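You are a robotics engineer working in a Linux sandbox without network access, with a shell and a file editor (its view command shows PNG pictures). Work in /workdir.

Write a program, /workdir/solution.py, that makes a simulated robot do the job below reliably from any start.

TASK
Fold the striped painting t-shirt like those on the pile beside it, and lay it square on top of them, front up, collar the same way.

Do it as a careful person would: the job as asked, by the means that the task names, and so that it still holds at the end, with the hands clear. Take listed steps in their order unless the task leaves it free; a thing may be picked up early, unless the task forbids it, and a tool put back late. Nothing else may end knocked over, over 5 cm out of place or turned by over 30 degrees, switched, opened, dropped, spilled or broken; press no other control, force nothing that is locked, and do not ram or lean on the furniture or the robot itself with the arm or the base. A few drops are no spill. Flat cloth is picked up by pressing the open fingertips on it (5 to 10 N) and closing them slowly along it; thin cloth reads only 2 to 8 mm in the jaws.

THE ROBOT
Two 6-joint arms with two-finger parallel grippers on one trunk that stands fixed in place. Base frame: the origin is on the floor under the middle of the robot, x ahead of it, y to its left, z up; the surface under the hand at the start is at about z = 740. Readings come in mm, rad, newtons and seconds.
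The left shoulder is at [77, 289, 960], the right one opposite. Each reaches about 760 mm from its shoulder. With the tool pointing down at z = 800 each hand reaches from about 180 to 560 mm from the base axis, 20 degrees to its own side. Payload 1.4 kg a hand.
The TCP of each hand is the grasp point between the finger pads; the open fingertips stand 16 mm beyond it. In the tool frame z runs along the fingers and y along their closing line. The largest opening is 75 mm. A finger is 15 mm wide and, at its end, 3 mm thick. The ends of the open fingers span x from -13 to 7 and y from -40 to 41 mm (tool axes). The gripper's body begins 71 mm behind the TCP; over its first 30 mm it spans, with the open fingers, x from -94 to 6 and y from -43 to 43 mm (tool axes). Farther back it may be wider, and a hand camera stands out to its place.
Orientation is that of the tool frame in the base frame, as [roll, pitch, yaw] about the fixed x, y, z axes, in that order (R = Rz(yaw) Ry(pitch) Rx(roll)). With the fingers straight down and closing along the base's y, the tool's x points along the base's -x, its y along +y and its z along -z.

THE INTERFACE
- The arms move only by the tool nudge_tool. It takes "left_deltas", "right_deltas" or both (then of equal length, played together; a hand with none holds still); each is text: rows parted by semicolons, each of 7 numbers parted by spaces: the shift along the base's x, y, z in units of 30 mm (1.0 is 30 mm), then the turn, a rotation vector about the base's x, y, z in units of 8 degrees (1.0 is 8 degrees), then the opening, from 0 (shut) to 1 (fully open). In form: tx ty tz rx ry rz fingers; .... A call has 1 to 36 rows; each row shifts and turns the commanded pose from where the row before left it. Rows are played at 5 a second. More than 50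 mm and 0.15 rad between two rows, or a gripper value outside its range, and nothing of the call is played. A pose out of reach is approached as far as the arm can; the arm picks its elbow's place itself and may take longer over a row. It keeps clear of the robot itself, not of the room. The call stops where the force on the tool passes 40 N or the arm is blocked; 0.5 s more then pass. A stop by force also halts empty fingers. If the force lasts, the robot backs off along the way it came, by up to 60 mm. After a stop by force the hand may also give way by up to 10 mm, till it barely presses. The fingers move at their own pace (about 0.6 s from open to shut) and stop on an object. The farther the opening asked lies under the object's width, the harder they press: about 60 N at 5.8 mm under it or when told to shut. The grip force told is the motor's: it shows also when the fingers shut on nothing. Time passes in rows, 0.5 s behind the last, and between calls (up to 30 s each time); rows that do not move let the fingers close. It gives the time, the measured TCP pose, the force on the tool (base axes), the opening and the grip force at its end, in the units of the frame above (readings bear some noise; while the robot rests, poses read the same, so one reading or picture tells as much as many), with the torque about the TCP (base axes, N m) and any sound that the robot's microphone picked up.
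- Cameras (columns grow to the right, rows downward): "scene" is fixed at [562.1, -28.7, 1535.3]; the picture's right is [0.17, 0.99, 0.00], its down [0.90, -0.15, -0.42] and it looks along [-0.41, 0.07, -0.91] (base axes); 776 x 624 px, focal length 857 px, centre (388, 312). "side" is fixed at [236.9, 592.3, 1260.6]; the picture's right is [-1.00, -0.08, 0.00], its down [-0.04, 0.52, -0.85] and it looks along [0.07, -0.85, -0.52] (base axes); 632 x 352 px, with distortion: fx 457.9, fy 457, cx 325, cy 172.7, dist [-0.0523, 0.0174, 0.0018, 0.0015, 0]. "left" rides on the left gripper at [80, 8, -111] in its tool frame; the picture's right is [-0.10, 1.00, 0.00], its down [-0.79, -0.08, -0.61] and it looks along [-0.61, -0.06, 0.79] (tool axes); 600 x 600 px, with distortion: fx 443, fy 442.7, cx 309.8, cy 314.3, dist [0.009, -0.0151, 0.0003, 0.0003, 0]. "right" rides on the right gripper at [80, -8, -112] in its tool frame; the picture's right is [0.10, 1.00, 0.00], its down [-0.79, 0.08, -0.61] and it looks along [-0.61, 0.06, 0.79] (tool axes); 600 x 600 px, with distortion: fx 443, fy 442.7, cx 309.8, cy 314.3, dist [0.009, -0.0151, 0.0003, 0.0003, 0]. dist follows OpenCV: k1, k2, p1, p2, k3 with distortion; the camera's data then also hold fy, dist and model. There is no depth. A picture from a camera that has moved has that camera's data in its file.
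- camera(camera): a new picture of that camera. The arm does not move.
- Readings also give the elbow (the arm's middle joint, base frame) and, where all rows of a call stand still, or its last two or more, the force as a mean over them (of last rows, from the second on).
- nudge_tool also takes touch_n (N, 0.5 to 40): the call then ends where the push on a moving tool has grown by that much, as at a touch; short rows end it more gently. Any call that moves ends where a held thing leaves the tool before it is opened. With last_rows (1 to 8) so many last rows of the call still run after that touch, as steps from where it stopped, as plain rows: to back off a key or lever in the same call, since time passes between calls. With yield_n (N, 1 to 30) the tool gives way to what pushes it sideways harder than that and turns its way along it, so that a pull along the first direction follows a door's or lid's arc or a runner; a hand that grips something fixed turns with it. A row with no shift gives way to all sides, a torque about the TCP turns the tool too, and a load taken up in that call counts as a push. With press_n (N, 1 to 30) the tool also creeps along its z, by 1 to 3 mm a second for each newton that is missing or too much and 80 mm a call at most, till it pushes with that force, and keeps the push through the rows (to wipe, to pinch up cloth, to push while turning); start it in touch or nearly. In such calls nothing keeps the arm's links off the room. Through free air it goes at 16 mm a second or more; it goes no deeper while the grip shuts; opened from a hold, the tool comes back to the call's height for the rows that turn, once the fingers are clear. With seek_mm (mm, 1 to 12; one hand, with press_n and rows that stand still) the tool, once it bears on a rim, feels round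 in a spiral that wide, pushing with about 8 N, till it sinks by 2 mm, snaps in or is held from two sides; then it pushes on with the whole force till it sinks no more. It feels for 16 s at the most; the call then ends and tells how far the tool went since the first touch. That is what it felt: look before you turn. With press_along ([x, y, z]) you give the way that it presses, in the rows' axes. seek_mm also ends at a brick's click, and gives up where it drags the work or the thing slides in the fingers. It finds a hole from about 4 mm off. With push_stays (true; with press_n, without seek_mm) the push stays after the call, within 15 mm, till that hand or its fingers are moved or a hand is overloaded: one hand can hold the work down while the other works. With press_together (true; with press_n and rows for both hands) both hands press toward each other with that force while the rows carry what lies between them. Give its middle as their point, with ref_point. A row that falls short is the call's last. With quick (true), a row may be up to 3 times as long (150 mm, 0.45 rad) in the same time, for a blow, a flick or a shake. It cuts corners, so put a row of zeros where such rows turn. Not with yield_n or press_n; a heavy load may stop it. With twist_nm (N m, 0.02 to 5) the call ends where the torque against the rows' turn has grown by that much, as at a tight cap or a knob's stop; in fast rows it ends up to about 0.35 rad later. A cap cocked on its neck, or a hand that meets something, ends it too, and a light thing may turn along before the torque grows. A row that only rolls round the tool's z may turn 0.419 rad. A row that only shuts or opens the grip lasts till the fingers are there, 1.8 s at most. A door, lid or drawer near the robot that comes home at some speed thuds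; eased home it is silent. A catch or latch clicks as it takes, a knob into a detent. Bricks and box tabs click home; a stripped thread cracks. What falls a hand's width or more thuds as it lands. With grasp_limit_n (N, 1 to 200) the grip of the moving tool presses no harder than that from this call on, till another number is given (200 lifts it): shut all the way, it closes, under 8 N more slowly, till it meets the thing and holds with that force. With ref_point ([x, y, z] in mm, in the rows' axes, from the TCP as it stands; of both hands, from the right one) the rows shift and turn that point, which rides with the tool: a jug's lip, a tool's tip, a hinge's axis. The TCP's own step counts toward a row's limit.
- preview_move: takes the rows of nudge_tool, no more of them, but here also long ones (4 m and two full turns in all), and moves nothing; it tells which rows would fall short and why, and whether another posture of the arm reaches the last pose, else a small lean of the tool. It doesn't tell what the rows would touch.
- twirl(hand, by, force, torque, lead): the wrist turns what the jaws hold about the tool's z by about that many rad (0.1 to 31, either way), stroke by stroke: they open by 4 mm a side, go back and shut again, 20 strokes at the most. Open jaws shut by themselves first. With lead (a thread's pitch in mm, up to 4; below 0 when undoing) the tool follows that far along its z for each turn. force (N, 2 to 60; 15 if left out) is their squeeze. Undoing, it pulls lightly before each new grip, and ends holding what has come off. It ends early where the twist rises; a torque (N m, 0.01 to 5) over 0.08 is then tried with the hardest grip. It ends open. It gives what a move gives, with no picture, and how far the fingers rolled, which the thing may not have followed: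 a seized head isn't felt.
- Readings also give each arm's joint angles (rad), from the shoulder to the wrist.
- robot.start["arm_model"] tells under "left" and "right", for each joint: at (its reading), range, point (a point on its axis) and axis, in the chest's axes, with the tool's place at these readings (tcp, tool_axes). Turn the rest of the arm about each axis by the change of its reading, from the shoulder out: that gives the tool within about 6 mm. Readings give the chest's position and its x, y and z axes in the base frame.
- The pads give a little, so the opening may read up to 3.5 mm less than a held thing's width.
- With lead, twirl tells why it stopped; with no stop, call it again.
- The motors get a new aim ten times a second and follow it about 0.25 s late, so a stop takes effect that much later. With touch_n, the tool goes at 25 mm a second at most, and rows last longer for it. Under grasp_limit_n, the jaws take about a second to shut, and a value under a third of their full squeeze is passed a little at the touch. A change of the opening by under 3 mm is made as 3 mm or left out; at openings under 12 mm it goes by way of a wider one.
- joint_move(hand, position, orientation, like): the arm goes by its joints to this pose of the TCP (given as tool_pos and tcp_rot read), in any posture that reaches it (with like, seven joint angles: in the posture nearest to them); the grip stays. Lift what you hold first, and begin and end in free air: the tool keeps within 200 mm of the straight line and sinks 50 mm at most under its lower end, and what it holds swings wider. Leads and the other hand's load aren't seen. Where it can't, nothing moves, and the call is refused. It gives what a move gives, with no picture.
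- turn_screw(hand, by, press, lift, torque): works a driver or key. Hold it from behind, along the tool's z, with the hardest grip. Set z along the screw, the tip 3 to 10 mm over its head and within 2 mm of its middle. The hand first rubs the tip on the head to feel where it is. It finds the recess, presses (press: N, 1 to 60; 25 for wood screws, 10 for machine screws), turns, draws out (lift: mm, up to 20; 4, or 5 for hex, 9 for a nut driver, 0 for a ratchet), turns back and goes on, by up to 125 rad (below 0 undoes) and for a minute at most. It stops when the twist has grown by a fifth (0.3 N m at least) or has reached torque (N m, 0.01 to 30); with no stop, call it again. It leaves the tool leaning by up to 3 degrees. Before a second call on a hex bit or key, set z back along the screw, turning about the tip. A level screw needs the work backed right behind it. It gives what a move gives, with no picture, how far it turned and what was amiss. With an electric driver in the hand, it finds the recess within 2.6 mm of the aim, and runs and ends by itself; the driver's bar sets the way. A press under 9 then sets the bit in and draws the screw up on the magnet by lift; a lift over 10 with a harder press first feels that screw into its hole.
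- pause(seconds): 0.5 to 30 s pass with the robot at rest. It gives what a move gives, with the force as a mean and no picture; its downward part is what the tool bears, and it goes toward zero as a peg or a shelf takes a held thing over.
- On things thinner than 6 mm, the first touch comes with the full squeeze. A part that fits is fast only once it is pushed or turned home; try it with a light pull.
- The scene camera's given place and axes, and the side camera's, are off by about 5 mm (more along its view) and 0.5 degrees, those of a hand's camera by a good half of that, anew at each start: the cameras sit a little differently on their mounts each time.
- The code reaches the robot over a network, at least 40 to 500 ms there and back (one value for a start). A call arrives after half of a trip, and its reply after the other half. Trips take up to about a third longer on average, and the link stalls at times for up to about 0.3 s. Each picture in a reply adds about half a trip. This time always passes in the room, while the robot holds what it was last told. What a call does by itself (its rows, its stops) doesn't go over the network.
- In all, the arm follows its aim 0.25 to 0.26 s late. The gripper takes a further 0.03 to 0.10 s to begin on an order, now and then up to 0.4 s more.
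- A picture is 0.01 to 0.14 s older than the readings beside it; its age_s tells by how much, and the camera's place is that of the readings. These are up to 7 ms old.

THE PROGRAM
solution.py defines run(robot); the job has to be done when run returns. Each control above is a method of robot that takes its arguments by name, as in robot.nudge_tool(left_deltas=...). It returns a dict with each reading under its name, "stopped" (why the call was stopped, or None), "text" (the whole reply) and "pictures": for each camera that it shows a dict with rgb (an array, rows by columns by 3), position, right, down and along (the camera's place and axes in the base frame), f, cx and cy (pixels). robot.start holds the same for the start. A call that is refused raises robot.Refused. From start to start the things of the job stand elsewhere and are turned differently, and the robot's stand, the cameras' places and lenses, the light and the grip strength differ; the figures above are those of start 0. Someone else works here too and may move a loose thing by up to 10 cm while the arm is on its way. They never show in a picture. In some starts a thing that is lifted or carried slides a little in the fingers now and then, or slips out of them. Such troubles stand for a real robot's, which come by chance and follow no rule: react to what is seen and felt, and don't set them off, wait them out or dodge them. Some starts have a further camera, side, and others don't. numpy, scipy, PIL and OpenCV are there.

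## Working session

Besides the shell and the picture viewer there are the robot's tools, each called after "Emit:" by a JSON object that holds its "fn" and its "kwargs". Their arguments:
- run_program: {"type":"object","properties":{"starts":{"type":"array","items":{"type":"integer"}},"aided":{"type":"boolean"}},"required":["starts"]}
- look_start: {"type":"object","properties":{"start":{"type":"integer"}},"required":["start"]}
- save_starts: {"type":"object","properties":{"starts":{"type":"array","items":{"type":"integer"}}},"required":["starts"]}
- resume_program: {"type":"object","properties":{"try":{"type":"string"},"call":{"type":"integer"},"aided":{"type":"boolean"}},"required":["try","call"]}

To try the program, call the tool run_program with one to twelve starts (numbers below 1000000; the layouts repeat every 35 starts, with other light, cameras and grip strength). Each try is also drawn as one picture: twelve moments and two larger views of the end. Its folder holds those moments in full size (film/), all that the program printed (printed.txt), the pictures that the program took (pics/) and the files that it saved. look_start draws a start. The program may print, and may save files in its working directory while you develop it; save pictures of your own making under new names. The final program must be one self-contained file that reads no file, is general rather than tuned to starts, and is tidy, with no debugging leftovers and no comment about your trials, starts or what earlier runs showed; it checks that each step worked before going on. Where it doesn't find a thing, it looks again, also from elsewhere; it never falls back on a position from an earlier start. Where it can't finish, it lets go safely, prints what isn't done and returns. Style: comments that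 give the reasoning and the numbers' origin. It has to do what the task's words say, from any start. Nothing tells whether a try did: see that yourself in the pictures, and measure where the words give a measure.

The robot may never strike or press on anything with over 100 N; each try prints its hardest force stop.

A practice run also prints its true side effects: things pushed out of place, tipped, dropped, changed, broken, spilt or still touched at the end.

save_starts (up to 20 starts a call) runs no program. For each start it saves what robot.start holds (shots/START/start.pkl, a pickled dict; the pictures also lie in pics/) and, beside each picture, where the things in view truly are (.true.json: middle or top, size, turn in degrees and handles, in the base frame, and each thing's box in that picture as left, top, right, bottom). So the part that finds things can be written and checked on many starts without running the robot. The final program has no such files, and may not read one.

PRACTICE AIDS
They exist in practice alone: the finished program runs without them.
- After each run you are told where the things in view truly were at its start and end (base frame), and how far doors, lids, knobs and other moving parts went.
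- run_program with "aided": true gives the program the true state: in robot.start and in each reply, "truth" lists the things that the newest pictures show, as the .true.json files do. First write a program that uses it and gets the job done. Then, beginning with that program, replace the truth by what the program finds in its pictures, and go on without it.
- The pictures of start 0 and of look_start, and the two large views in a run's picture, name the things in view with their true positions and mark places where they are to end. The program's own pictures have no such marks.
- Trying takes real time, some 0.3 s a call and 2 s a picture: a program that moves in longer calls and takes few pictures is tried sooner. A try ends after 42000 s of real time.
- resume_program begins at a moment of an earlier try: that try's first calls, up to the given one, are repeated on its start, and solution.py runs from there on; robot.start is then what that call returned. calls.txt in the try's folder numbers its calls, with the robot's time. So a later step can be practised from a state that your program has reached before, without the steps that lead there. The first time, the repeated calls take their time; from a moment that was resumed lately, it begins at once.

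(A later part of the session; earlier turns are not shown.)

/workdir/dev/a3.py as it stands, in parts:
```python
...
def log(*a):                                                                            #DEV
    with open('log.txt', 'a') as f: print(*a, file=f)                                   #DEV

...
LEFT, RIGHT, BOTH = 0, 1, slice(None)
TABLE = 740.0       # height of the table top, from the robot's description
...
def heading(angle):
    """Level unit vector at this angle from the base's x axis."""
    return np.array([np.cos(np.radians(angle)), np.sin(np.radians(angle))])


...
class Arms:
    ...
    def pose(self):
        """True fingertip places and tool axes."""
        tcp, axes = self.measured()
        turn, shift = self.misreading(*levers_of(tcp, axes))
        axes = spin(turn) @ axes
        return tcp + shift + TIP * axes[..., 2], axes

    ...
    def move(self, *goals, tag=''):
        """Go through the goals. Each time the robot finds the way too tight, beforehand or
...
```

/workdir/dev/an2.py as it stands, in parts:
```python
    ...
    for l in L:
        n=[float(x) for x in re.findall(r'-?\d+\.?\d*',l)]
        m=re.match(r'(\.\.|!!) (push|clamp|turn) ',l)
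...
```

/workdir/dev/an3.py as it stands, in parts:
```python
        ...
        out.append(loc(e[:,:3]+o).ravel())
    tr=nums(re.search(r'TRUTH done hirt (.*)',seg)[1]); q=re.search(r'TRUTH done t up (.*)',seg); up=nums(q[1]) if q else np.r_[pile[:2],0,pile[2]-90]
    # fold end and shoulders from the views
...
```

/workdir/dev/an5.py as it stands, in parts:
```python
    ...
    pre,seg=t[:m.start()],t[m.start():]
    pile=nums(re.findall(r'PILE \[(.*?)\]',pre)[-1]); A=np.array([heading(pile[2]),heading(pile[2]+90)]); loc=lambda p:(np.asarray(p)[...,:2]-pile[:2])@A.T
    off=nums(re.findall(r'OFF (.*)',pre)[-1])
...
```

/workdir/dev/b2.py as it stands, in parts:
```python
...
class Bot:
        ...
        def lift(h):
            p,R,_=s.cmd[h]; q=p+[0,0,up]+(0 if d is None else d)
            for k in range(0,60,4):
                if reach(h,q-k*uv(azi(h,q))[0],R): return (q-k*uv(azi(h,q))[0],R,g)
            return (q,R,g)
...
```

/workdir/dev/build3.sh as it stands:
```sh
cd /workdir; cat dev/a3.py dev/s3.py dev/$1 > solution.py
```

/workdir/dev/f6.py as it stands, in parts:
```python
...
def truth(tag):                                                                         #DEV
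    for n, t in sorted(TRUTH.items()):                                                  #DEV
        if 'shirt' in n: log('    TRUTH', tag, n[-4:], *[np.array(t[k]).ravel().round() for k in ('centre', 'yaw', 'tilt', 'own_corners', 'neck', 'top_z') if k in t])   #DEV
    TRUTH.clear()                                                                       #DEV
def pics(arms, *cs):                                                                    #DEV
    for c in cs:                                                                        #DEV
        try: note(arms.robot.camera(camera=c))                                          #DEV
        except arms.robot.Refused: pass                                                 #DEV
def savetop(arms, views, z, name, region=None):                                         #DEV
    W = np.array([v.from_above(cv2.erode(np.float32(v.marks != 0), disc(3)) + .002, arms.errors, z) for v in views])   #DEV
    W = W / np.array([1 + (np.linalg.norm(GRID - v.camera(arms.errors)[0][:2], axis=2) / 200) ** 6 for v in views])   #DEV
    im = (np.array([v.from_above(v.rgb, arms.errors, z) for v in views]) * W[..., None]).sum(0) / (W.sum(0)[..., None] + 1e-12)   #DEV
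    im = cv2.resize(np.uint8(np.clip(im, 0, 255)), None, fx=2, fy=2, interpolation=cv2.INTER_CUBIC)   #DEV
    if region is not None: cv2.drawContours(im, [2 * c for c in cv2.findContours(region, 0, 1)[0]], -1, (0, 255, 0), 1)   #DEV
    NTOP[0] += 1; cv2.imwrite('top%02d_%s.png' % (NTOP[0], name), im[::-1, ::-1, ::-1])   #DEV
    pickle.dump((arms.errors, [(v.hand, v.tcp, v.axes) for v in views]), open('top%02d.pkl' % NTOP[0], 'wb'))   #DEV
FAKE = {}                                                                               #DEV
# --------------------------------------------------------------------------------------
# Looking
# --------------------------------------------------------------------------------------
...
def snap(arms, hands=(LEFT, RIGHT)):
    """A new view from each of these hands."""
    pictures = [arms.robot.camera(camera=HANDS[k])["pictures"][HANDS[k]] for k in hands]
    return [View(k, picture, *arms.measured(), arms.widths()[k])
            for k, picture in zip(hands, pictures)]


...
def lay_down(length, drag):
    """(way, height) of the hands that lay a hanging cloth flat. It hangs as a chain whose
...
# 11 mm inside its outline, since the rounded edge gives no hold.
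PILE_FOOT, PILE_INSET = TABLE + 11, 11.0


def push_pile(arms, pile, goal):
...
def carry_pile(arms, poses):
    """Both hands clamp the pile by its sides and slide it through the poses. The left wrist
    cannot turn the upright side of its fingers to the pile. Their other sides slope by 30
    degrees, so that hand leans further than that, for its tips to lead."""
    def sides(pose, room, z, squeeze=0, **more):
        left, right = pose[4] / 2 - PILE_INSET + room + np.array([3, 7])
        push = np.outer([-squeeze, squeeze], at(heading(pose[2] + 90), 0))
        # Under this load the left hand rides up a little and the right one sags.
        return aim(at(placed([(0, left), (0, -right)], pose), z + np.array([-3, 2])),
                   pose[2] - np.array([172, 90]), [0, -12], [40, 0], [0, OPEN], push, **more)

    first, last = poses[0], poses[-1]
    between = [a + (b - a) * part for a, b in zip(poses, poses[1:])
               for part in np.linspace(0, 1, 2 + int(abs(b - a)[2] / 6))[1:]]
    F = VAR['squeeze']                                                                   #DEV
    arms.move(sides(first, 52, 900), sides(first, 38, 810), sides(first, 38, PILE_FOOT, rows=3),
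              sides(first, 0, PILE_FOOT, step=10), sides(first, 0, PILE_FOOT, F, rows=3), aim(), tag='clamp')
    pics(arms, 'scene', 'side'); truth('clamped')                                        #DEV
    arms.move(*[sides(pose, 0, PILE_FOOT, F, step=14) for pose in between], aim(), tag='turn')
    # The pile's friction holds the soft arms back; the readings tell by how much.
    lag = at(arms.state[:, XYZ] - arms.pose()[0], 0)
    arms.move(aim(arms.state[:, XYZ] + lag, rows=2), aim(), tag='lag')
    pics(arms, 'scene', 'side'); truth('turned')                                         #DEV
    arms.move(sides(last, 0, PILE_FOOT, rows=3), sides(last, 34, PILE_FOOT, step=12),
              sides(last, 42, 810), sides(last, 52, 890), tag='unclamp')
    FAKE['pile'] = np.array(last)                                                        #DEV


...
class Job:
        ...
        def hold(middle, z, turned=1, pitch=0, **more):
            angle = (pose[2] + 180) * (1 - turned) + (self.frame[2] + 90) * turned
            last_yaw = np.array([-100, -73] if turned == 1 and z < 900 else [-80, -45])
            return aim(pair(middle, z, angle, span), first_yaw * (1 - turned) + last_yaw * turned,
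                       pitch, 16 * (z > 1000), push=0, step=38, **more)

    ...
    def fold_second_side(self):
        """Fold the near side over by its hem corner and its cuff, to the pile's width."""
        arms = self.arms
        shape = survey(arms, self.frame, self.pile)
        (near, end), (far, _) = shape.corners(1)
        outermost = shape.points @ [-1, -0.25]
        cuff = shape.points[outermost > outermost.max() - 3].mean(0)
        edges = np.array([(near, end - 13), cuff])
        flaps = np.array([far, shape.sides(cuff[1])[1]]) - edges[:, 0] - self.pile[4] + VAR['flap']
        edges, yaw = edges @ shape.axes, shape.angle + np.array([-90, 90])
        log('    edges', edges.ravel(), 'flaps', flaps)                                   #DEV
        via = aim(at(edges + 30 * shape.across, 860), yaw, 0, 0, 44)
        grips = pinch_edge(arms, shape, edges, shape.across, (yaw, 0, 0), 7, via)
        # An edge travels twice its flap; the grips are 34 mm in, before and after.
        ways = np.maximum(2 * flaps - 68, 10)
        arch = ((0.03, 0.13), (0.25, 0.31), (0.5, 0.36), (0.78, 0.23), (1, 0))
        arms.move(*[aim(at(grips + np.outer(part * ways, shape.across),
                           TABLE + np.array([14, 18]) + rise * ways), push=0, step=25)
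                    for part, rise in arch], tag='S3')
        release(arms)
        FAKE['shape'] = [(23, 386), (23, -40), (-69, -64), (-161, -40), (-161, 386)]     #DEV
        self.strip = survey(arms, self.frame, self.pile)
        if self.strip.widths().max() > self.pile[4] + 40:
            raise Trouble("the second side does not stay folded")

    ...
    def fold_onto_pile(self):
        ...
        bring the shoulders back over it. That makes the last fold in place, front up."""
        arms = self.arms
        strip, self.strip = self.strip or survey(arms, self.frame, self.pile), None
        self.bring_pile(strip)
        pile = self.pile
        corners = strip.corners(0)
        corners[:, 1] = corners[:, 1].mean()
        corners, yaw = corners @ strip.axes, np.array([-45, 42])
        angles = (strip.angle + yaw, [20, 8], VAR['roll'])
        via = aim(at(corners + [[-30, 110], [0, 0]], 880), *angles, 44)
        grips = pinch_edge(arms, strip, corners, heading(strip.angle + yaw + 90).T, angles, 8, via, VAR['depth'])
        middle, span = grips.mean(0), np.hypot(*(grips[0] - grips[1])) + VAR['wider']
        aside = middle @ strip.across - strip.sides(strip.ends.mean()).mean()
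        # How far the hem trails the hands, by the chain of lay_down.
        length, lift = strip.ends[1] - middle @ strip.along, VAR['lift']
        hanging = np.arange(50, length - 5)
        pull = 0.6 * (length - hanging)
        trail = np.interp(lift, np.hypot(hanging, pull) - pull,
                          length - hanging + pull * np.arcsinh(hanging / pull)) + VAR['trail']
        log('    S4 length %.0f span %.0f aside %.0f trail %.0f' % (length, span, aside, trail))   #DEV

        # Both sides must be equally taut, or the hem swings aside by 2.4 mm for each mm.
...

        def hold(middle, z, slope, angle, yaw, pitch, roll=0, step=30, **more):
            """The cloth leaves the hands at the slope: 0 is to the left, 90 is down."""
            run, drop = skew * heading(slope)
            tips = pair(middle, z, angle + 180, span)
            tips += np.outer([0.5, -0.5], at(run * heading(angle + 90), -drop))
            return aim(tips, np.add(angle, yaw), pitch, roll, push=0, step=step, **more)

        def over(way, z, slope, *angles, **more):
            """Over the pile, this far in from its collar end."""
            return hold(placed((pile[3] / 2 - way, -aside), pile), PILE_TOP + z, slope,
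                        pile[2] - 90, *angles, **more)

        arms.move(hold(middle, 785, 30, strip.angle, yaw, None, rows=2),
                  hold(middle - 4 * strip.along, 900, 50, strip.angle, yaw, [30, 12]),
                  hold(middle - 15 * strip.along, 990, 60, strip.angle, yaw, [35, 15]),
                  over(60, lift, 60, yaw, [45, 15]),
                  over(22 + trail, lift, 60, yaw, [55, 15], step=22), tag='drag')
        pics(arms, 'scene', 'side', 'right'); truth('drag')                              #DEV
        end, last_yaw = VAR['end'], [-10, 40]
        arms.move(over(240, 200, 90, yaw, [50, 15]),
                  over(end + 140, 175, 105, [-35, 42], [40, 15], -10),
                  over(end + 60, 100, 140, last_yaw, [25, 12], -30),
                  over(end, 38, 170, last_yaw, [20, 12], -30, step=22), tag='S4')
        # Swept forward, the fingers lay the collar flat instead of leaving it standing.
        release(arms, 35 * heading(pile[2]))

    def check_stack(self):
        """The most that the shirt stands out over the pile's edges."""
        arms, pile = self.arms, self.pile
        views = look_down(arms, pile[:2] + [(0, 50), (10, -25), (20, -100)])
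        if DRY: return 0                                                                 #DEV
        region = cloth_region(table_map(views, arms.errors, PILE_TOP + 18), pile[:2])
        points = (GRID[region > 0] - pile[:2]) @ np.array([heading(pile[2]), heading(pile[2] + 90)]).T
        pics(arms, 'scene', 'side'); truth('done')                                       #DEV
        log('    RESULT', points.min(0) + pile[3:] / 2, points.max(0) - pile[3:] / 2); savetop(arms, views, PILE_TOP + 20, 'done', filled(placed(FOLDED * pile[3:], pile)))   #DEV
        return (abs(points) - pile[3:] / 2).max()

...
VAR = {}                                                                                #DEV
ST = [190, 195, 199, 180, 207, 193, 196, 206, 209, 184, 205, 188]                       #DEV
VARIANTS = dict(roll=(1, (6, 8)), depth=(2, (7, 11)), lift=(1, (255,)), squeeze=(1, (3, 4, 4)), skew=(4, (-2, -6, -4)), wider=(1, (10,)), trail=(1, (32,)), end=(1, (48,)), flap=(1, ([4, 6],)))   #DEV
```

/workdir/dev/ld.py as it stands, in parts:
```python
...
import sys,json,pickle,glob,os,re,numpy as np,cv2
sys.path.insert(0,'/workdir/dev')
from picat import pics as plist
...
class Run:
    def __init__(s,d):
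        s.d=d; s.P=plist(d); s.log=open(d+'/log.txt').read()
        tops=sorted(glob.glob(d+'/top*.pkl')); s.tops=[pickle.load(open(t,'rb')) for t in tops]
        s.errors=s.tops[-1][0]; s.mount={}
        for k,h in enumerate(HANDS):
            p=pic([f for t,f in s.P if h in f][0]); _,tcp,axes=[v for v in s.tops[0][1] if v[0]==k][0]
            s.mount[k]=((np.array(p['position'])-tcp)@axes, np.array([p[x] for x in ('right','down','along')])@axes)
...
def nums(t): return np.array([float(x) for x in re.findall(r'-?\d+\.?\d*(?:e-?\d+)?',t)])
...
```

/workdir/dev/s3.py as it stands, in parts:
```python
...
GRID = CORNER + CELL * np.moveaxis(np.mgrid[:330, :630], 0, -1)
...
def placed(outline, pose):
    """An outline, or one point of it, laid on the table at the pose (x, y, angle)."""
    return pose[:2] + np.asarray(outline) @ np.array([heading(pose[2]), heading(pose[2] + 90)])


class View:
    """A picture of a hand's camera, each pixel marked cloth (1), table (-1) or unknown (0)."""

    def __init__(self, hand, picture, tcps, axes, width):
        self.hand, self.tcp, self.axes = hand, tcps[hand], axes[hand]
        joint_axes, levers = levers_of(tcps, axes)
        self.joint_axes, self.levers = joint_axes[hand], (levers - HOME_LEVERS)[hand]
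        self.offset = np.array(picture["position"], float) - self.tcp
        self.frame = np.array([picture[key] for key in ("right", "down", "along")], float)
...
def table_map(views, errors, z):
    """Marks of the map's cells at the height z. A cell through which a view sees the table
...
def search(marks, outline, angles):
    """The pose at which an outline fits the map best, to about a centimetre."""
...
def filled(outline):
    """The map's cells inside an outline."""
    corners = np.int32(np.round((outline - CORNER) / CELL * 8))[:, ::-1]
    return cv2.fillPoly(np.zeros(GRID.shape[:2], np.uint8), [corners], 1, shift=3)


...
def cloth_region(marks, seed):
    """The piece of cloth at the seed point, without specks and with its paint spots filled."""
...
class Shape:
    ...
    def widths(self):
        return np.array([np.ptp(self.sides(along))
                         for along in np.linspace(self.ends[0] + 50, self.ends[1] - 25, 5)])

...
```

View /tmp/a.png

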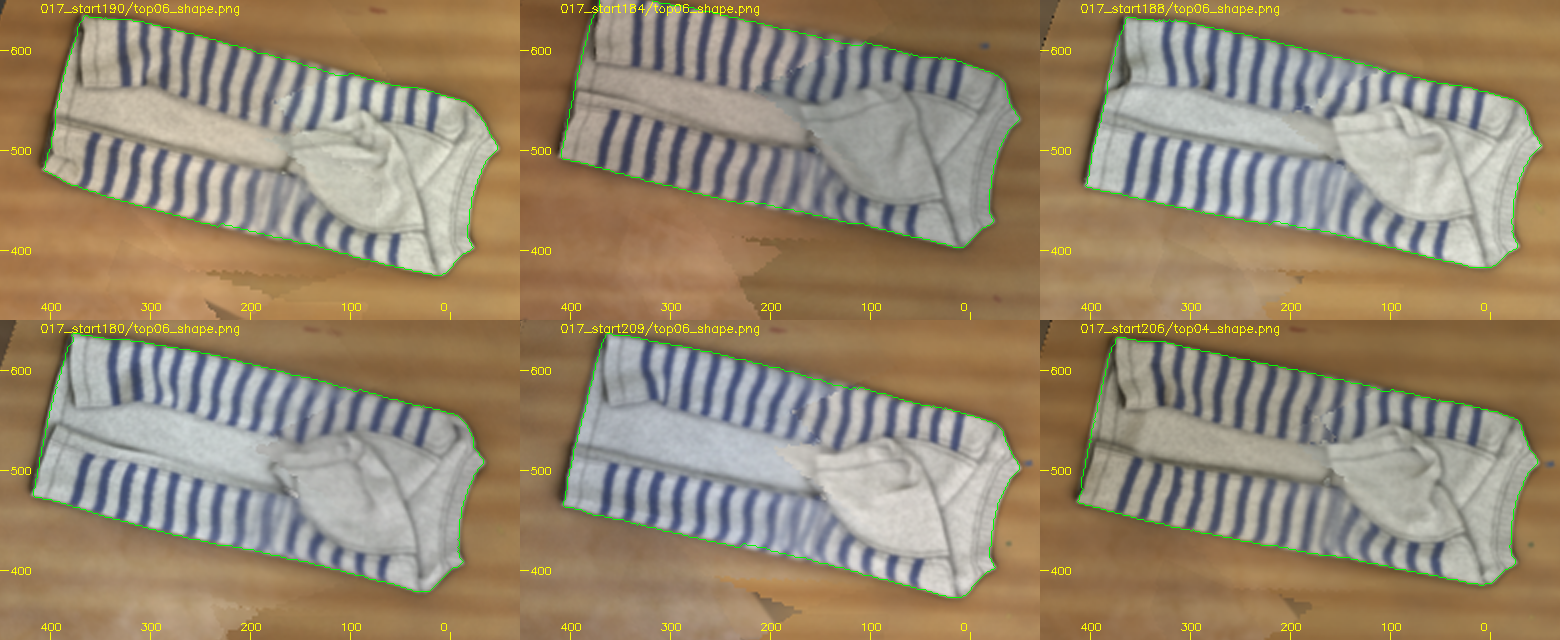

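```bash
cd /workdir; cp dev/f6.py dev/f7.py; python3 - <<'E'
s=open('dev/f7.py').read()
def rep(a,b):
    global s
    assert s.count(a)==1,(s.count(a),a); s=s.replace(a,b)
rep('''# --------------------------------------------------------------------------------------
# Handling cloth''','''def hem_swing(arms, pile, expected, width):
    """How far the hem of the dragged strip lies on the robot's side of the pile's middle
    line, going by its far edge, which the right hand sees. 0 if that edge is hidden."""
    views = snap(arms, [RIGHT])                                                          #DEV
    marks = table_map(views, arms.errors, TABLE + 7)
    region = cloth_region(marks, placed((expected - 40, -45), pile))
    savetop(arms, views, TABLE + 7, 'hem', region); truth('hem')                         #DEV
    along, across = local(GRID[region > 0], pile).T
    end = along[abs(across + 45) < 30].max(initial=0)
    far = across[abs(along - end + 35) < 15].min(initial=0)
    beside = marks[filled(placed([(end - back, far - out) for back, out in
                                  ((20, 5), (50, 5), (50, 15), (20, 15))], pile)) > 0]
    log('    HEM end %.0f expected %.0f swing %.0f beside %.2f' % (end, expected, far + width / 2, beside.mean()))   #DEV
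    return far + width / 2 if abs(end - expected) < 70 and beside.mean() < -0.7 else 0


# --------------------------------------------------------------------------------------
# Handling cloth''')
a=s.index("        # How far the hem trails the hands, by the chain of lay_down.")
b=s.index("        def hold(middle, z, slope, angle")
s=s[:a]+'''        length = strip.ends[1] - middle @ strip.along
        skew = -np.diff(arms.pose()[0][:, :2] @ strip.along)[0] + VAR['skew']
        log('    S4 length %.0f span %.0f aside %.0f skew %.1f' % (length, span, aside, skew))   #DEV

'''+s[b:]
a=s.index("        arms.move(hold(middle, 785, 30, strip.angle")
b=s.index("        # Swept forward")
s=s[:a]+'''        arms.move(hold(middle, 785, 30, strip.angle, yaw, None, rows=2),
                  hold(middle - 12 * strip.along, 880, 50, strip.angle, yaw, [30, 12]),
                  over(0, 148, 65, yaw, [45, 16]), over(105, 148, 65, yaw, [55, 16], -5), tag='pull')
        # The strip is stiff in its plane: one hand ahead by 1 mm swings the hem by 3 mm.
        swing = hem_swing(arms, pile, pile[3] / 2 - 105 + trail(length, 190), strip.widths()[-1])
        pics(arms, 'scene', 'side')                                                      #DEV
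        skew += np.clip(VAR['gain'] * swing, -15, 15)
        arms.move(over(135, 185, 65, yaw, [55, 16]), over(190, 240, 65, yaw, [55, 16], 0),
                  over(17 + trail(length, 255), 255, 65, yaw, [55, 16], step=22), tag='drag')
        pics(arms, 'scene', 'side', 'right'); truth('drag')                              #DEV
        end, last_yaw, up = VAR['end'], [-10, 40], VAR['arc']
        arms.move(over(235, 205, 90, yaw, [50, 15]),
                  over(end + 117, 182 + up, 115, [-35, 42], [40, 15], -10),
                  over(end + 70 - up / 2, 145 + up, 135, [-20, 41], [30, 13], -22),
                  over(end + 32 - up / 2, 100 + up, 150, last_yaw, [25, 12], -30),
                  over(end, 38, 170, last_yaw, [20, 12], -30, step=22), tag='S4')
'''+s[b:]
rep('''# --------------------------------------------------------------------------------------
# Moving the pile''','''def trail(length, lift):
    """How far the end of a dragged strip trails the hands that hold it at the lift. It
    hangs as that chain does, with a friction of 0.6; its stiffness adds 32 mm."""
    hanging = np.arange(50, length - 5)
    pull = 0.6 * (length - hanging)
    return np.interp(lift, np.hypot(hanging, pull) - pull,
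                     length - hanging + pull * np.arcsinh(hanging / pull)) + 32


# --------------------------------------------------------------------------------------
# Moving the pile''')
rep("points = (GRID[region > 0] - pile[:2]) @ np.array([heading(pile[2]), heading(pile[2] + 90)]).T","points = local(GRID[region > 0], pile)")
rep("VAR['roll']","7"); rep("VAR['depth']","7"); rep("VAR['wider']","10"); rep("VAR['flap']","[4, 6]")
rep("    F = VAR['squeeze']                                                                   #DEV\n","")
rep("PILE_FOOT, F, rows=3)","PILE_FOOT, SQUEEZE, rows=3)"); rep("PILE_FOOT, F, step=14)","PILE_FOOT, SQUEEZE, step=14)")
rep("PILE_FOOT, PILE_INSET = TABLE + 11, 11.0\n","PILE_FOOT, PILE_INSET = TABLE + 11, 11.0\nSQUEEZE = 3.5         # enough to turn the light pile; twice that would tilt it\n")
a=s.index("ST = [190")
s=s[:a]+'''ST = [211, 212, 213, 214, 216, 217, 218, 220, 221, 222, 224, 226]                       #DEV
VARIANTS = dict(arc=(1, (0, 10)), gain=(2, (0.3, 0.42)), skew=(4, (3, -1, 6)), end=(1, (44,)))   #DEV
'''
open('dev/f7.py','w').write(s)
v=open('dev/s3.py').read()
if 'def local' not in v:
    v=v.replace('''class View:''','''def local(points, pose):
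    """Points of the table in the axes of a pose: the reverse of placed."""
    return (points - pose[:2]) @ np.array([heading(pose[2]), heading(pose[2] + 90)]).T


class View:''')
    open('dev/s3.py','w').write(v)
E
bash dev/build3.sh f7.py; python3 dev/dry3.py 1,9,22 '!!|FAILED|pull|drag|S4|HEM' 2>&1 | grep -v -i warn | cut -c1-190
```

```text
  return _methods._mean(a, axis=axis, dtype=dtype,
  ret = ret.dtype.type(ret / rcount)
1 time 214 cpu 5.5
    S4 length 411 span 157 aside 0 skew 33.7
.. pull slack/stand/table/gap [  6. 112.  92.  28.] spare 0 of 13 end [ 355. -149.  915.  -58.   55.   -5.  504. -198.  945.   29.   18.   -5.]
[pull] rows 13 t=138.4 real 0  
    HEM end 280 expected 348 swing -35 beside -1.00
.. drag slack/stand/table/gap [  7. 121. 178.  15.] spare 0 of 10 end [ 313. -333. 1026.  -60.   65.   -0.  463. -378. 1048.   28.   19.   -5.]
[drag] rows 10 t=142.1 real 0  
.. S4 slack/stand/table/gap [  8.  83. 122.  15.] spare 0 of 16 end [ 365. -108.  818.  -20.   25.  -34.  522. -121.  822.   29.   11.  -25.]
[S4] rows 16 t=147.0 real 0  
9 time 235 cpu 6.1
    S4 length 411 span 157 aside 0 skew 38.3
.. pull slack/stand/table/gap [  5. 132.  90.  23.] spare 0 of 13 end [ 379. -148.  913.  -58.   55.   -5.  528. -199.  947.   29.   19.   -6.]
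[pull] rows 15 t=162.2 real 0  
    HEM end 506 expected 348 swing 25 beside 0.00
.. drag slack/stand/table/gap [  6. 138. 173.  27.] spare 0 of 10 end [ 337. -330. 1020.  -60.   65.   -2.  486. -381. 1054.   29.   19.   -9.]
[drag] rows 10 t=165.9 real 0  
.. S4 slack/stand/table/gap [  8. 103. 115.  15.] spare 0 of 16 end [ 387. -115.  817.  -19.   25.  -39.  548. -114.  823.   31.   11.  -24.]
[S4] rows 16 t=170.8 real 0  
22 time 214 cpu 5.6
    S4 length 411 span 157 aside 0 skew 36.7
.. pull slack/stand/table/gap [  6. 112.  92.  28.] spare 0 of 13 end [ 355. -149.  913.  -58.   55.   -5.  504. -199.  947.   29.   18.   -6.]
[pull] rows 13 t=138.4 real 0  
    HEM end 444 expected 348 swing 17 beside 0.00
.. drag slack/stand/table/gap [  7. 119. 174.  17.] spare 0 of 10 end [ 313. -330. 1020.  -59.   64.   -1.  462. -381. 1054.   28.   18.   -7.]
[drag] rows 10 t=142.1 real 0  
.. S4 slack/stand/table/gap [  8.  81. 117.  15.] spare 0 of 16 end [ 363. -114.  817.  -19.   25.  -37.  524. -114.  823.   31.   12.  -24.]
[S4] rows 16 t=147.0 real 0  
```

```bash
cd /workdir; sed -i 's/^    views = snap(arms, \[RIGHT\])  *#DEV$/    views = snap(arms, [RIGHT])/' dev/f7.py; bash dev/build3.sh f7.py; python3 dev/dry3.py 16 '!!|FAILED' 2>&1 | grep -v -i warn | cut -c1-190
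```

```text
  return _methods._mean(a, axis=axis, dtype=dtype,
  ret = ret.dtype.type(ret / rcount)
16 time 217 cpu 5.7
```

Emit:
{"fn": "run_program", "kwargs": {"starts": [211,212,213,214,216,217,218,220,221,222,224,226], "aided": true}}

```text
start 211: the program ran to its end; ended at 203 s after 163 calls; force stops 0; side effects: none; picture: runs/018_start211/film.png
truly, at the start (base frame, mm): striped t-shirt middle [411.0, -8.0, 742.0], its own corners (two of the hem, then the upper outer ends) [[177.0, 155.0, 742.0], [183.0, -178.0, 742.0], [530.0, -258.0, 743.0], [521.0, 247.0, 743.0]], the middle of its top edge [614.0, -4.0, 742.0], 100% lying open; folded striped t-shirt middle [330.0, -425.0, 771.0], turned -89.0 degrees; folded striped t-shirt middle [340.0, -421.0, 750.0], turned -91.0 degrees
truly, at the end (base frame, mm): striped t-shirt middle [327.0, -415.0, 794.0], its own corners (two of the hem, then the upper outer ends) [[415.0, -394.0, 797.0], [412.0, -436.0, 788.0], [367.0, -367.0, 805.0], [338.0, -407.0, 786.0]], the middle of its top edge [438.0, -413.0, 782.0], 28% lying open; folded striped t-shirt middle [326.0, -424.0, 771.0], turned -89.0 degrees; folded striped t-shirt middle [338.0, -427.0, 750.0], turned -91.0 degrees

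start 212: the program ran to its end; ended at 246 s after 161 calls; force stops 0; side effects: none; picture: runs/018_start212/film.png
truly, at the start (base frame, mm): striped t-shirt middle [430.0, 9.0, 742.0], its own corners (two of the hem, then the upper outer ends) [[232.0, 214.0, 742.0], [172.0, -113.0, 742.0], [497.0, -260.0, 743.0], [588.0, 236.0, 743.0]], the middle of its top edge [630.0, -28.0, 742.0], 100% lying open; folded striped t-shirt middle [330.0, -475.0, 771.0], turned -89.0 degrees; folded striped t-shirt middle [340.0, -471.0, 750.0], turned -91.0 degrees
truly, at the end (base frame, mm): striped t-shirt middle [332.0, -465.0, 795.0], its own corners (two of the hem, then the upper outer ends) [[411.0, -457.0, 791.0], [408.0, -490.0, 790.0], [350.0, -441.0, 805.0], [342.0, -375.0, 777.0]], the middle of its top edge [449.0, -457.0, 782.0], 29% lying open; folded striped t-shirt middle [334.0, -473.0, 771.0], turned -90.0 degrees; folded striped t-shirt middle [349.0, -477.0, 750.0], turned -91.0 degrees

start 213: the program ran to its end; ended at 265 s after 215 calls; force stops 0; side effects: none; picture: runs/018_start213/film.png
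truly, at the start (base frame, mm): striped t-shirt middle [484.0, -62.0, 742.0], its own corners (two of the hem, then the upper outer ends) [[239.0, 83.0, 742.0], [268.0, -249.0, 742.0], [621.0, -304.0, 743.0], [576.0, 199.0, 743.0]], the middle of its top edge [686.0, -44.0, 742.0], 100% lying open; folded striped t-shirt middle [380.0, -475.0, 771.0], turned -89.0 degrees; folded striped t-shirt middle [390.0, -471.0, 750.0], turned -91.0 degrees
truly, at the end (base frame, mm): striped t-shirt middle [398.0, -483.0, 794.0], its own corners (two of the hem, then the upper outer ends) [[472.0, -476.0, 792.0], [470.0, -513.0, 791.0], [443.0, -425.0, 804.0], [445.0, -399.0, 782.0]], the middle of its top edge [512.0, -475.0, 771.0], 29% lying open; folded striped t-shirt middle [393.0, -474.0, 771.0], turned -90.0 degrees; folded striped t-shirt middle [377.0, -465.0, 750.0], turned -87.0 degrees

start 214: the program ran to its end; ended at 273 s after 181 calls; force stops 0; side effects: none; picture: runs/018_start214/film.png
truly, at the start (base frame, mm): striped t-shirt middle [473.0, 106.0, 742.0], its own corners (two of the hem, then the upper outer ends) [[222.0, 242.0, 742.0], [265.0, -89.0, 742.0], [619.0, -130.0, 743.0], [555.0, 371.0, 743.0]], the middle of its top edge [674.0, 132.0, 742.0], 100% lying open; folded striped t-shirt middle [330.0, -375.0, 771.0], turned -89.0 degrees; folded striped t-shirt middle [340.0, -371.0, 750.0], turned -91.0 degrees
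truly, at the end (base frame, mm): striped t-shirt middle [328.0, -376.0, 795.0], its own corners (two of the hem, then the upper outer ends) [[423.0, -346.0, 791.0], [415.0, -394.0, 791.0], [309.0, -360.0, 789.0], [341.0, -310.0, 797.0]], the middle of its top edge [440.0, -361.0, 782.0], 28% lying open; folded striped t-shirt middle [328.0, -380.0, 771.0], turned -90.0 degrees; folded striped t-shirt middle [341.0, -384.0, 750.0], turned -91.0 degrees

start 216: the program ran to its end; ended at 249 s after 175 calls; force stops 0; side effects: none; picture: runs/018_start216/film.png
truly, at the start (base frame, mm): striped t-shirt middle [442.0, 68.0, 742.0], its own corners (two of the hem, then the upper outer ends) [[208.0, 232.0, 742.0], [213.0, -101.0, 742.0], [560.0, -183.0, 743.0], [554.0, 322.0, 743.0]], the middle of its top edge [645.0, 71.0, 742.0], 100% lying open; folded striped t-shirt middle [330.0, -325.0, 771.0], turned -89.0 degrees; folded striped t-shirt middle [340.0, -321.0, 750.0], turned -91.0 degrees
truly, at the end (base frame, mm): striped t-shirt middle [338.0, -326.0, 794.0], its own corners (two of the hem, then the upper outer ends) [[424.0, -322.0, 792.0], [422.0, -360.0, 788.0], [369.0, -268.0, 814.0], [343.0, -237.0, 787.0]], the middle of its top edge [449.0, -311.0, 779.0], 28% lying open; folded striped t-shirt middle [333.0, -328.0, 771.0], turned -91.0 degrees; folded striped t-shirt middle [346.0, -333.0, 750.0], turned -92.0 degrees

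start 217: the program ran to its end; ended at 214 s after 177 calls; force stops 0; side effects: none; picture: runs/018_start217/film.png
truly, at the start (base frame, mm): striped t-shirt middle [446.0, 98.0, 742.0], its own corners (two of the hem, then the upper outer ends) [[186.0, 215.0, 742.0], [252.0, -111.0, 742.0], [609.0, -126.0, 743.0], [508.0, 369.0, 743.0]], the middle of its top edge [645.0, 139.0, 742.0], 100% lying open; folded striped t-shirt middle [330.0, -375.0, 771.0], turned -89.0 degrees; folded striped t-shirt middle [340.0, -371.0, 750.0], turned -91.0 degrees
truly, at the end (base frame, mm): striped t-shirt middle [332.0, -366.0, 794.0], its own corners (two of the hem, then the upper outer ends) [[414.0, -350.0, 792.0], [422.0, -394.0, 791.0], [400.0, -360.0, 792.0], [377.0, -284.0, 791.0]], the middle of its top edge [435.0, -364.0, 788.0], 27% lying open; folded striped t-shirt middle [320.0, -380.0, 771.0], turned -90.0 degrees; folded striped t-shirt middle [332.0, -380.0, 750.0], turned -91.0 degrees

start 218: the program ran to its end; ended at 328 s after 211 calls; force stops 0; side effects: none; picture: runs/018_start218/film.png
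truly, at the start (base frame, mm): striped t-shirt middle [457.0, 64.0, 742.0], its own corners (two of the hem, then the upper outer ends) [[220.0, 223.0, 742.0], [232.0, -110.0, 742.0], [581.0, -184.0, 743.0], [563.0, 321.0, 743.0]], the middle of its top edge [660.0, 72.0, 742.0], 100% lying open; folded striped t-shirt middle [330.0, -425.0, 771.0], turned -89.0 degrees; folded striped t-shirt middle [340.0, -421.0, 750.0], turned -91.0 degrees
truly, at the end (base frame, mm): striped t-shirt middle [329.0, -411.0, 793.0], its own corners (two of the hem, then the upper outer ends) [[414.0, -395.0, 792.0], [411.0, -437.0, 788.0], [375.0, -359.0, 800.0], [361.0, -407.0, 787.0]], the middle of its top edge [435.0, -400.0, 784.0], 28% lying open; folded striped t-shirt middle [325.0, -422.0, 771.0], turned -90.0 degrees; folded striped t-shirt middle [338.0, -424.0, 750.0], turned -91.0 degrees

start 220: the program ran to its end; ended at 294 s after 191 calls; force stops 0; side effects: none; picture: runs/018_start220/film.png
truly, at the start (base frame, mm): striped t-shirt middle [509.0, -4.0, 742.0], its own corners (two of the hem, then the upper outer ends) [[289.0, 177.0, 742.0], [267.0, -155.0, 742.0], [606.0, -264.0, 743.0], [641.0, 240.0, 743.0]], the middle of its top edge [712.0, -18.0, 742.0], 100% lying open; folded striped t-shirt middle [380.0, -475.0, 771.0], turned -89.0 degrees; folded striped t-shirt middle [390.0, -471.0, 750.0], turned -91.0 degrees
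truly, at the end (base frame, mm): striped t-shirt middle [399.0, -471.0, 794.0], its own corners (two of the hem, then the upper outer ends) [[462.0, -461.0, 790.0], [463.0, -496.0, 790.0], [442.0, -425.0, 814.0], [456.0, -419.0, 791.0]], the middle of its top edge [513.0, -463.0, 769.0], 30% lying open; folded striped t-shirt middle [388.0, -475.0, 771.0], turned -90.0 degrees; folded striped t-shirt middle [402.0, -478.0, 750.0], turned -91.0 degrees

start 221: the program ran to its end; ended at 527 s after 359 calls; force stops 0; side effects: tee pile was pushed out of place; picture: runs/018_start221/film.png
truly, at the start (base frame, mm): striped t-shirt middle [466.0, 78.0, 742.0], its own corners (two of the hem, then the upper outer ends) [[227.0, 234.0, 742.0], [243.0, -99.0, 742.0], [593.0, -168.0, 743.0], [569.0, 336.0, 743.0]], the middle of its top edge [669.0, 88.0, 742.0], 100% lying open; folded striped t-shirt middle [330.0, -375.0, 771.0], turned -89.0 degrees; folded striped t-shirt middle [340.0, -371.0, 750.0], turned -91.0 degrees
truly, at the end (base frame, mm): striped t-shirt middle [320.0, -194.0, 793.0], its own corners (two of the hem, then the upper outer ends) [[392.0, -164.0, 792.0], [392.0, -211.0, 788.0], [348.0, -137.0, 807.0], [325.0, -99.0, 760.0]], the middle of its top edge [438.0, -163.0, 780.0], 31% lying open; folded striped t-shirt middle [325.0, -196.0, 771.0], turned -79.0 degrees; folded striped t-shirt middle [343.0, -192.0, 750.0], turned -82.0 degrees
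Not done: the pile is not put back, as the pile is not back in its place.

start 222: the program ran to its end; ended at 232 s after 175 calls; force stops 0; side effects: none; picture: runs/018_start222/film.png
truly, at the start (base frame, mm): striped t-shirt middle [462.0, 99.0, 742.0], its own corners (two of the hem, then the upper outer ends) [[251.0, 291.0, 742.0], [213.0, -40.0, 742.0], [548.0, -164.0, 743.0], [605.0, 337.0, 743.0]], the middle of its top edge [664.0, 76.0, 742.0], 100% lying open; folded striped t-shirt middle [330.0, -375.0, 771.0], turned -89.0 degrees; folded striped t-shirt middle [340.0, -371.0, 750.0], turned -91.0 degrees
truly, at the end (base frame, mm): striped t-shirt middle [328.0, -372.0, 793.0], its own corners (two of the hem, then the upper outer ends) [[398.0, -363.0, 793.0], [396.0, -410.0, 789.0], [364.0, -320.0, 813.0], [358.0, -355.0, 791.0]], the middle of its top edge [446.0, -362.0, 771.0], 31% lying open; folded striped t-shirt middle [325.0, -373.0, 771.0], turned -92.0 degrees; folded striped t-shirt middle [337.0, -379.0, 750.0], turned -92.0 degrees

start 224: the program ran to its end; ended at 288 s after 212 calls; force stops 0; side effects: none; picture: runs/018_start224/film.png
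truly, at the start (base frame, mm): striped t-shirt middle [487.0, 74.0, 742.0], its own corners (two of the hem, then the upper outer ends) [[284.0, 275.0, 742.0], [232.0, -54.0, 742.0], [561.0, -193.0, 743.0], [638.0, 305.0, 741.0]], the middle of its top edge [687.0, 43.0, 742.0], 100% lying open; folded striped t-shirt middle [380.0, -375.0, 771.0], turned -89.0 degrees; folded striped t-shirt middle [390.0, -370.0, 750.0], turned -91.0 degrees
truly, at the end (base frame, mm): striped t-shirt middle [372.0, -376.0, 796.0], its own corners (two of the hem, then the upper outer ends) [[464.0, -350.0, 791.0], [456.0, -405.0, 788.0], [381.0, -357.0, 795.0], [396.0, -342.0, 790.0]], the middle of its top edge [485.0, -363.0, 783.0], 29% lying open; folded striped t-shirt middle [379.0, -374.0, 771.0], turned -90.0 degrees; folded striped t-shirt middle [393.0, -379.0, 750.0], turned -91.0 degrees

start 226: the program ran to its end; ended at 208 s after 158 calls; force stops 0; side effects: none; picture: runs/018_start226/film.png
truly, at the start (base frame, mm): striped t-shirt middle [441.0, 10.0, 742.0], its own corners (two of the hem, then the upper outer ends) [[240.0, 213.0, 742.0], [185.0, -116.0, 742.0], [512.0, -258.0, 743.0], [596.0, 240.0, 743.0]], the middle of its top edge [641.0, -24.0, 742.0], 100% lying open; folded striped t-shirt middle [330.0, -475.0, 771.0], turned -89.0 degrees; folded striped t-shirt middle [340.0, -471.0, 750.0], turned -91.0 degrees
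truly, at the end (base frame, mm): striped t-shirt middle [350.0, -469.0, 793.0], its own corners (two of the hem, then the upper outer ends) [[438.0, -458.0, 791.0], [430.0, -505.0, 788.0], [379.0, -416.0, 811.0], [387.0, -387.0, 783.0]], the middle of its top edge [455.0, -458.0, 769.0], 29% lying open; folded striped t-shirt middle [337.0, -472.0, 771.0], turned -91.0 degrees; folded striped t-shirt middle [350.0, -476.0, 750.0], turned -91.0 degrees
```

```bash
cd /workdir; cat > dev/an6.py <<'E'
import sys; sys.path.insert(0,'/workdir/dev')
from ld import *
np.set_printoptions(precision=0,suppress=True,linewidth=220)
f=lambda a:' '.join('%.0f'%x for x in np.ravel(a))
for d in sys.argv[1:]:
    t=open(d+'/log.txt').read(); m=re.search(r'^(\.\.|!!) pull.*end (.*)$',t,re.M)
    if not m: print(d,'no pull'); continue
    pre,seg=t[:m.start()],t[m.start():]
    pile=nums(re.findall(r'PILE \[(.*?)\]',pre)[-1]); loc=lambda p:local(np.asarray(p)[...,:2],pile)
    def T(tag):
        q=re.search(r'TRUTH %s hirt (.*)'%tag,seg)
        return nums(q[1]) if q else np.full(20,np.nan)
    hem=lambda v:loc(v[3:9].reshape(2,3)).mean(0)
    q=re.search(r'TRUTH done t up (.*)',seg); up=loc(nums(q[1])[:2]) if q else [np.nan]*2
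    D=T('done'); H=re.search(r'HEM (.*)',seg)[1].replace('expected','/').replace('end ','')
    print(d[-3:],f(nums(re.search(r'VARIANT (.*)',t)[1])*1) if 0 else re.sub(r"['{}:,]|end.*",'',re.search(r'VARIANT (.*)',t)[1]),'|',H,'| hem mid',f(hem(T('hem'))),'drag',f(hem(T('drag'))),'done',f(hem(D)),'| mid',f(loc(D[:2])),'neck',f(loc(D[15:17])),'cuff2',f(loc(D[12:14])),'slab',f(up),'| R',f(nums(re.search(r'RESULT (.*)',seg)[1])))
E
python3 dev/an6.py runs/018_*; grep -c -E 'TROUBLE|STOPPED' runs/018_*/log.txt | sed 's/runs.018_start//; s/.log.txt//' | tr '\n' ' '; grep -h -E 'TROUBLE|STOPPED' runs/018_*/log.txt | cut -c1-150
```

```text
211 arc 0 gain 0.3 skew 3  | 340 / 334 swing -1 beside -1.00 | hem mid 320 19 drag 89 10 done 88 9 | mid 3 11 neck 113 10 cuff2 13 19 slab 0 2 | R 6 5 6 16
212 arc 10 gain 0.3 skew 3  | 341 / 346 swing -6 beside -1.00 | hem mid 322 19 drag 77 4 done 77 5 | mid -1 13 neck 117 20 cuff2 10 104 slab 2 5 | R 6 5 7 16
213 arc 0 gain 0.42 skew 3  | 337 / 331 swing -25 beside -1.00 | hem mid 328 -14 drag 88 -13 done 88 -11 | mid 16 -2 neck 132 9 cuff2 60 82 slab 12 5 | R -16 -12 13 0
214 arc 10 gain 0.42 skew 3  | 333 / 339 swing 1 beside -1.00 | hem mid 330 17 drag 94 12 done 93 12 | mid 2 9 neck 113 20 cuff2 17 74 slab 1 4 | R 5 -8 10 10
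216 arc 0 gain 0.3 skew -1  | 331 / 333 swing -1 beside -1.00 | hem mid 322 12 drag 93 -8 done 92 -6 | mid 8 9 neck 119 24 cuff2 14 98 slab 2 7 | R 6 -7 10 7
217 arc 10 gain 0.3 skew -1  | 340 / 335 swing 7 beside -1.00 | hem mid 321 8 drag 98 11 done 97 12 | mid 11 19 neck 114 19 cuff2 57 101 slab -2 5 | R 7 3 10 17
218 arc 0 gain 0.42 skew -1  | 341 / 337 swing 6 beside -1.00 | hem mid 321 17 drag 90 6 done 90 6 | mid 7 12 neck 113 21 cuff2 39 15 slab 2 1 | R 7 2 11 22
220 arc 10 gain 0.42 skew -1  | 328 / 332 swing -8 beside -1.00 | hem mid 317 4 drag 77 -3 done 77 -3 | mid 12 4 neck 131 11 cuff2 71 56 slab 3 1 | R 4 -5 19 7
221 arc 0 gain 0.3 skew 6  | 316 / 334 swing -23 beside -1.00 | hem mid 311 -4 drag 68 -1 done 68 -1 | mid -5 6 neck 116 14 cuff2 18 103 slab -0 2 | R 5 -6 7 11
222 arc 10 gain 0.3 skew 6  | 324 / 336 swing -12 beside -1.00 | hem mid 321 3 drag 77 -6 done 76 -8 | mid 7 5 neck 124 15 cuff2 37 22 slab 3 4 | R 6 -9 11 10
224 arc 0 gain 0.42 skew 6  | 327 / 339 swing -10 beside -1.00 | hem mid 324 -1 drag 84 -5 done 84 -4 | mid -3 -2 neck 109 8 cuff2 21 31 slab 4 -0 | R 5 -7 4 9
226 arc 10 gain 0.42 skew 6  | 334 / 337 swing -9 beside -1.00 | hem mid 334 1 drag 102 -4 done 102 -3 | mid 17 9 neck 124 19 cuff2 54 91 slab 4 6 | R 6 -6 18 7
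211:0 212:0 213:0 214:0 216:0 217:0 218:0 220:0 221:2 222:0 224:0 226:0 TROUBLE return_pile the pile is not back in its place
TROUBLE return_pile the pile is not back in its place
```

```bash
cd /workdir; cat > dev/endpic.py <<'E'
"""endpic.py RUNDIR... : last top view, with the TRUE outline of the upper slab (red) if logged"""
import sys,cv2,numpy as np,re,glob
ims=[]
for d in sys.argv[1:]:
    f=sorted(glob.glob(d+'/top*_done.png'))[-1]; log=open(d+'/log.txt').read()
    up=[float(x) for x in re.findall(r'-?\d+\.?\d*',re.findall(r'TRUTH \w+ t up (.*)',log)[-1])]
    im=cv2.imread(f); H,W=im.shape[:2]
    r=int(H-1-(up[0]-130)); c=int(W-1-(up[1]+720))
    t=np.pad(im,((200,200),(200,200),(0,0)))[r+50:r+350,c+60:c+340].copy()
    t=cv2.resize(t,None,fx=1.1,fy=1.1); cv2.putText(t,d[-12:],(4,14),0,0.45,(0,255,255),1); ims.append(t)
while len(ims)%4: ims.append(0*ims[0])
cv2.imwrite('/tmp/a.png',np.vstack([np.hstack(ims[i:i+4]) for i in range(0,len(ims),4)]))
E
python3 dev/endpic.py runs/018_*
```

```text
(no output)
```

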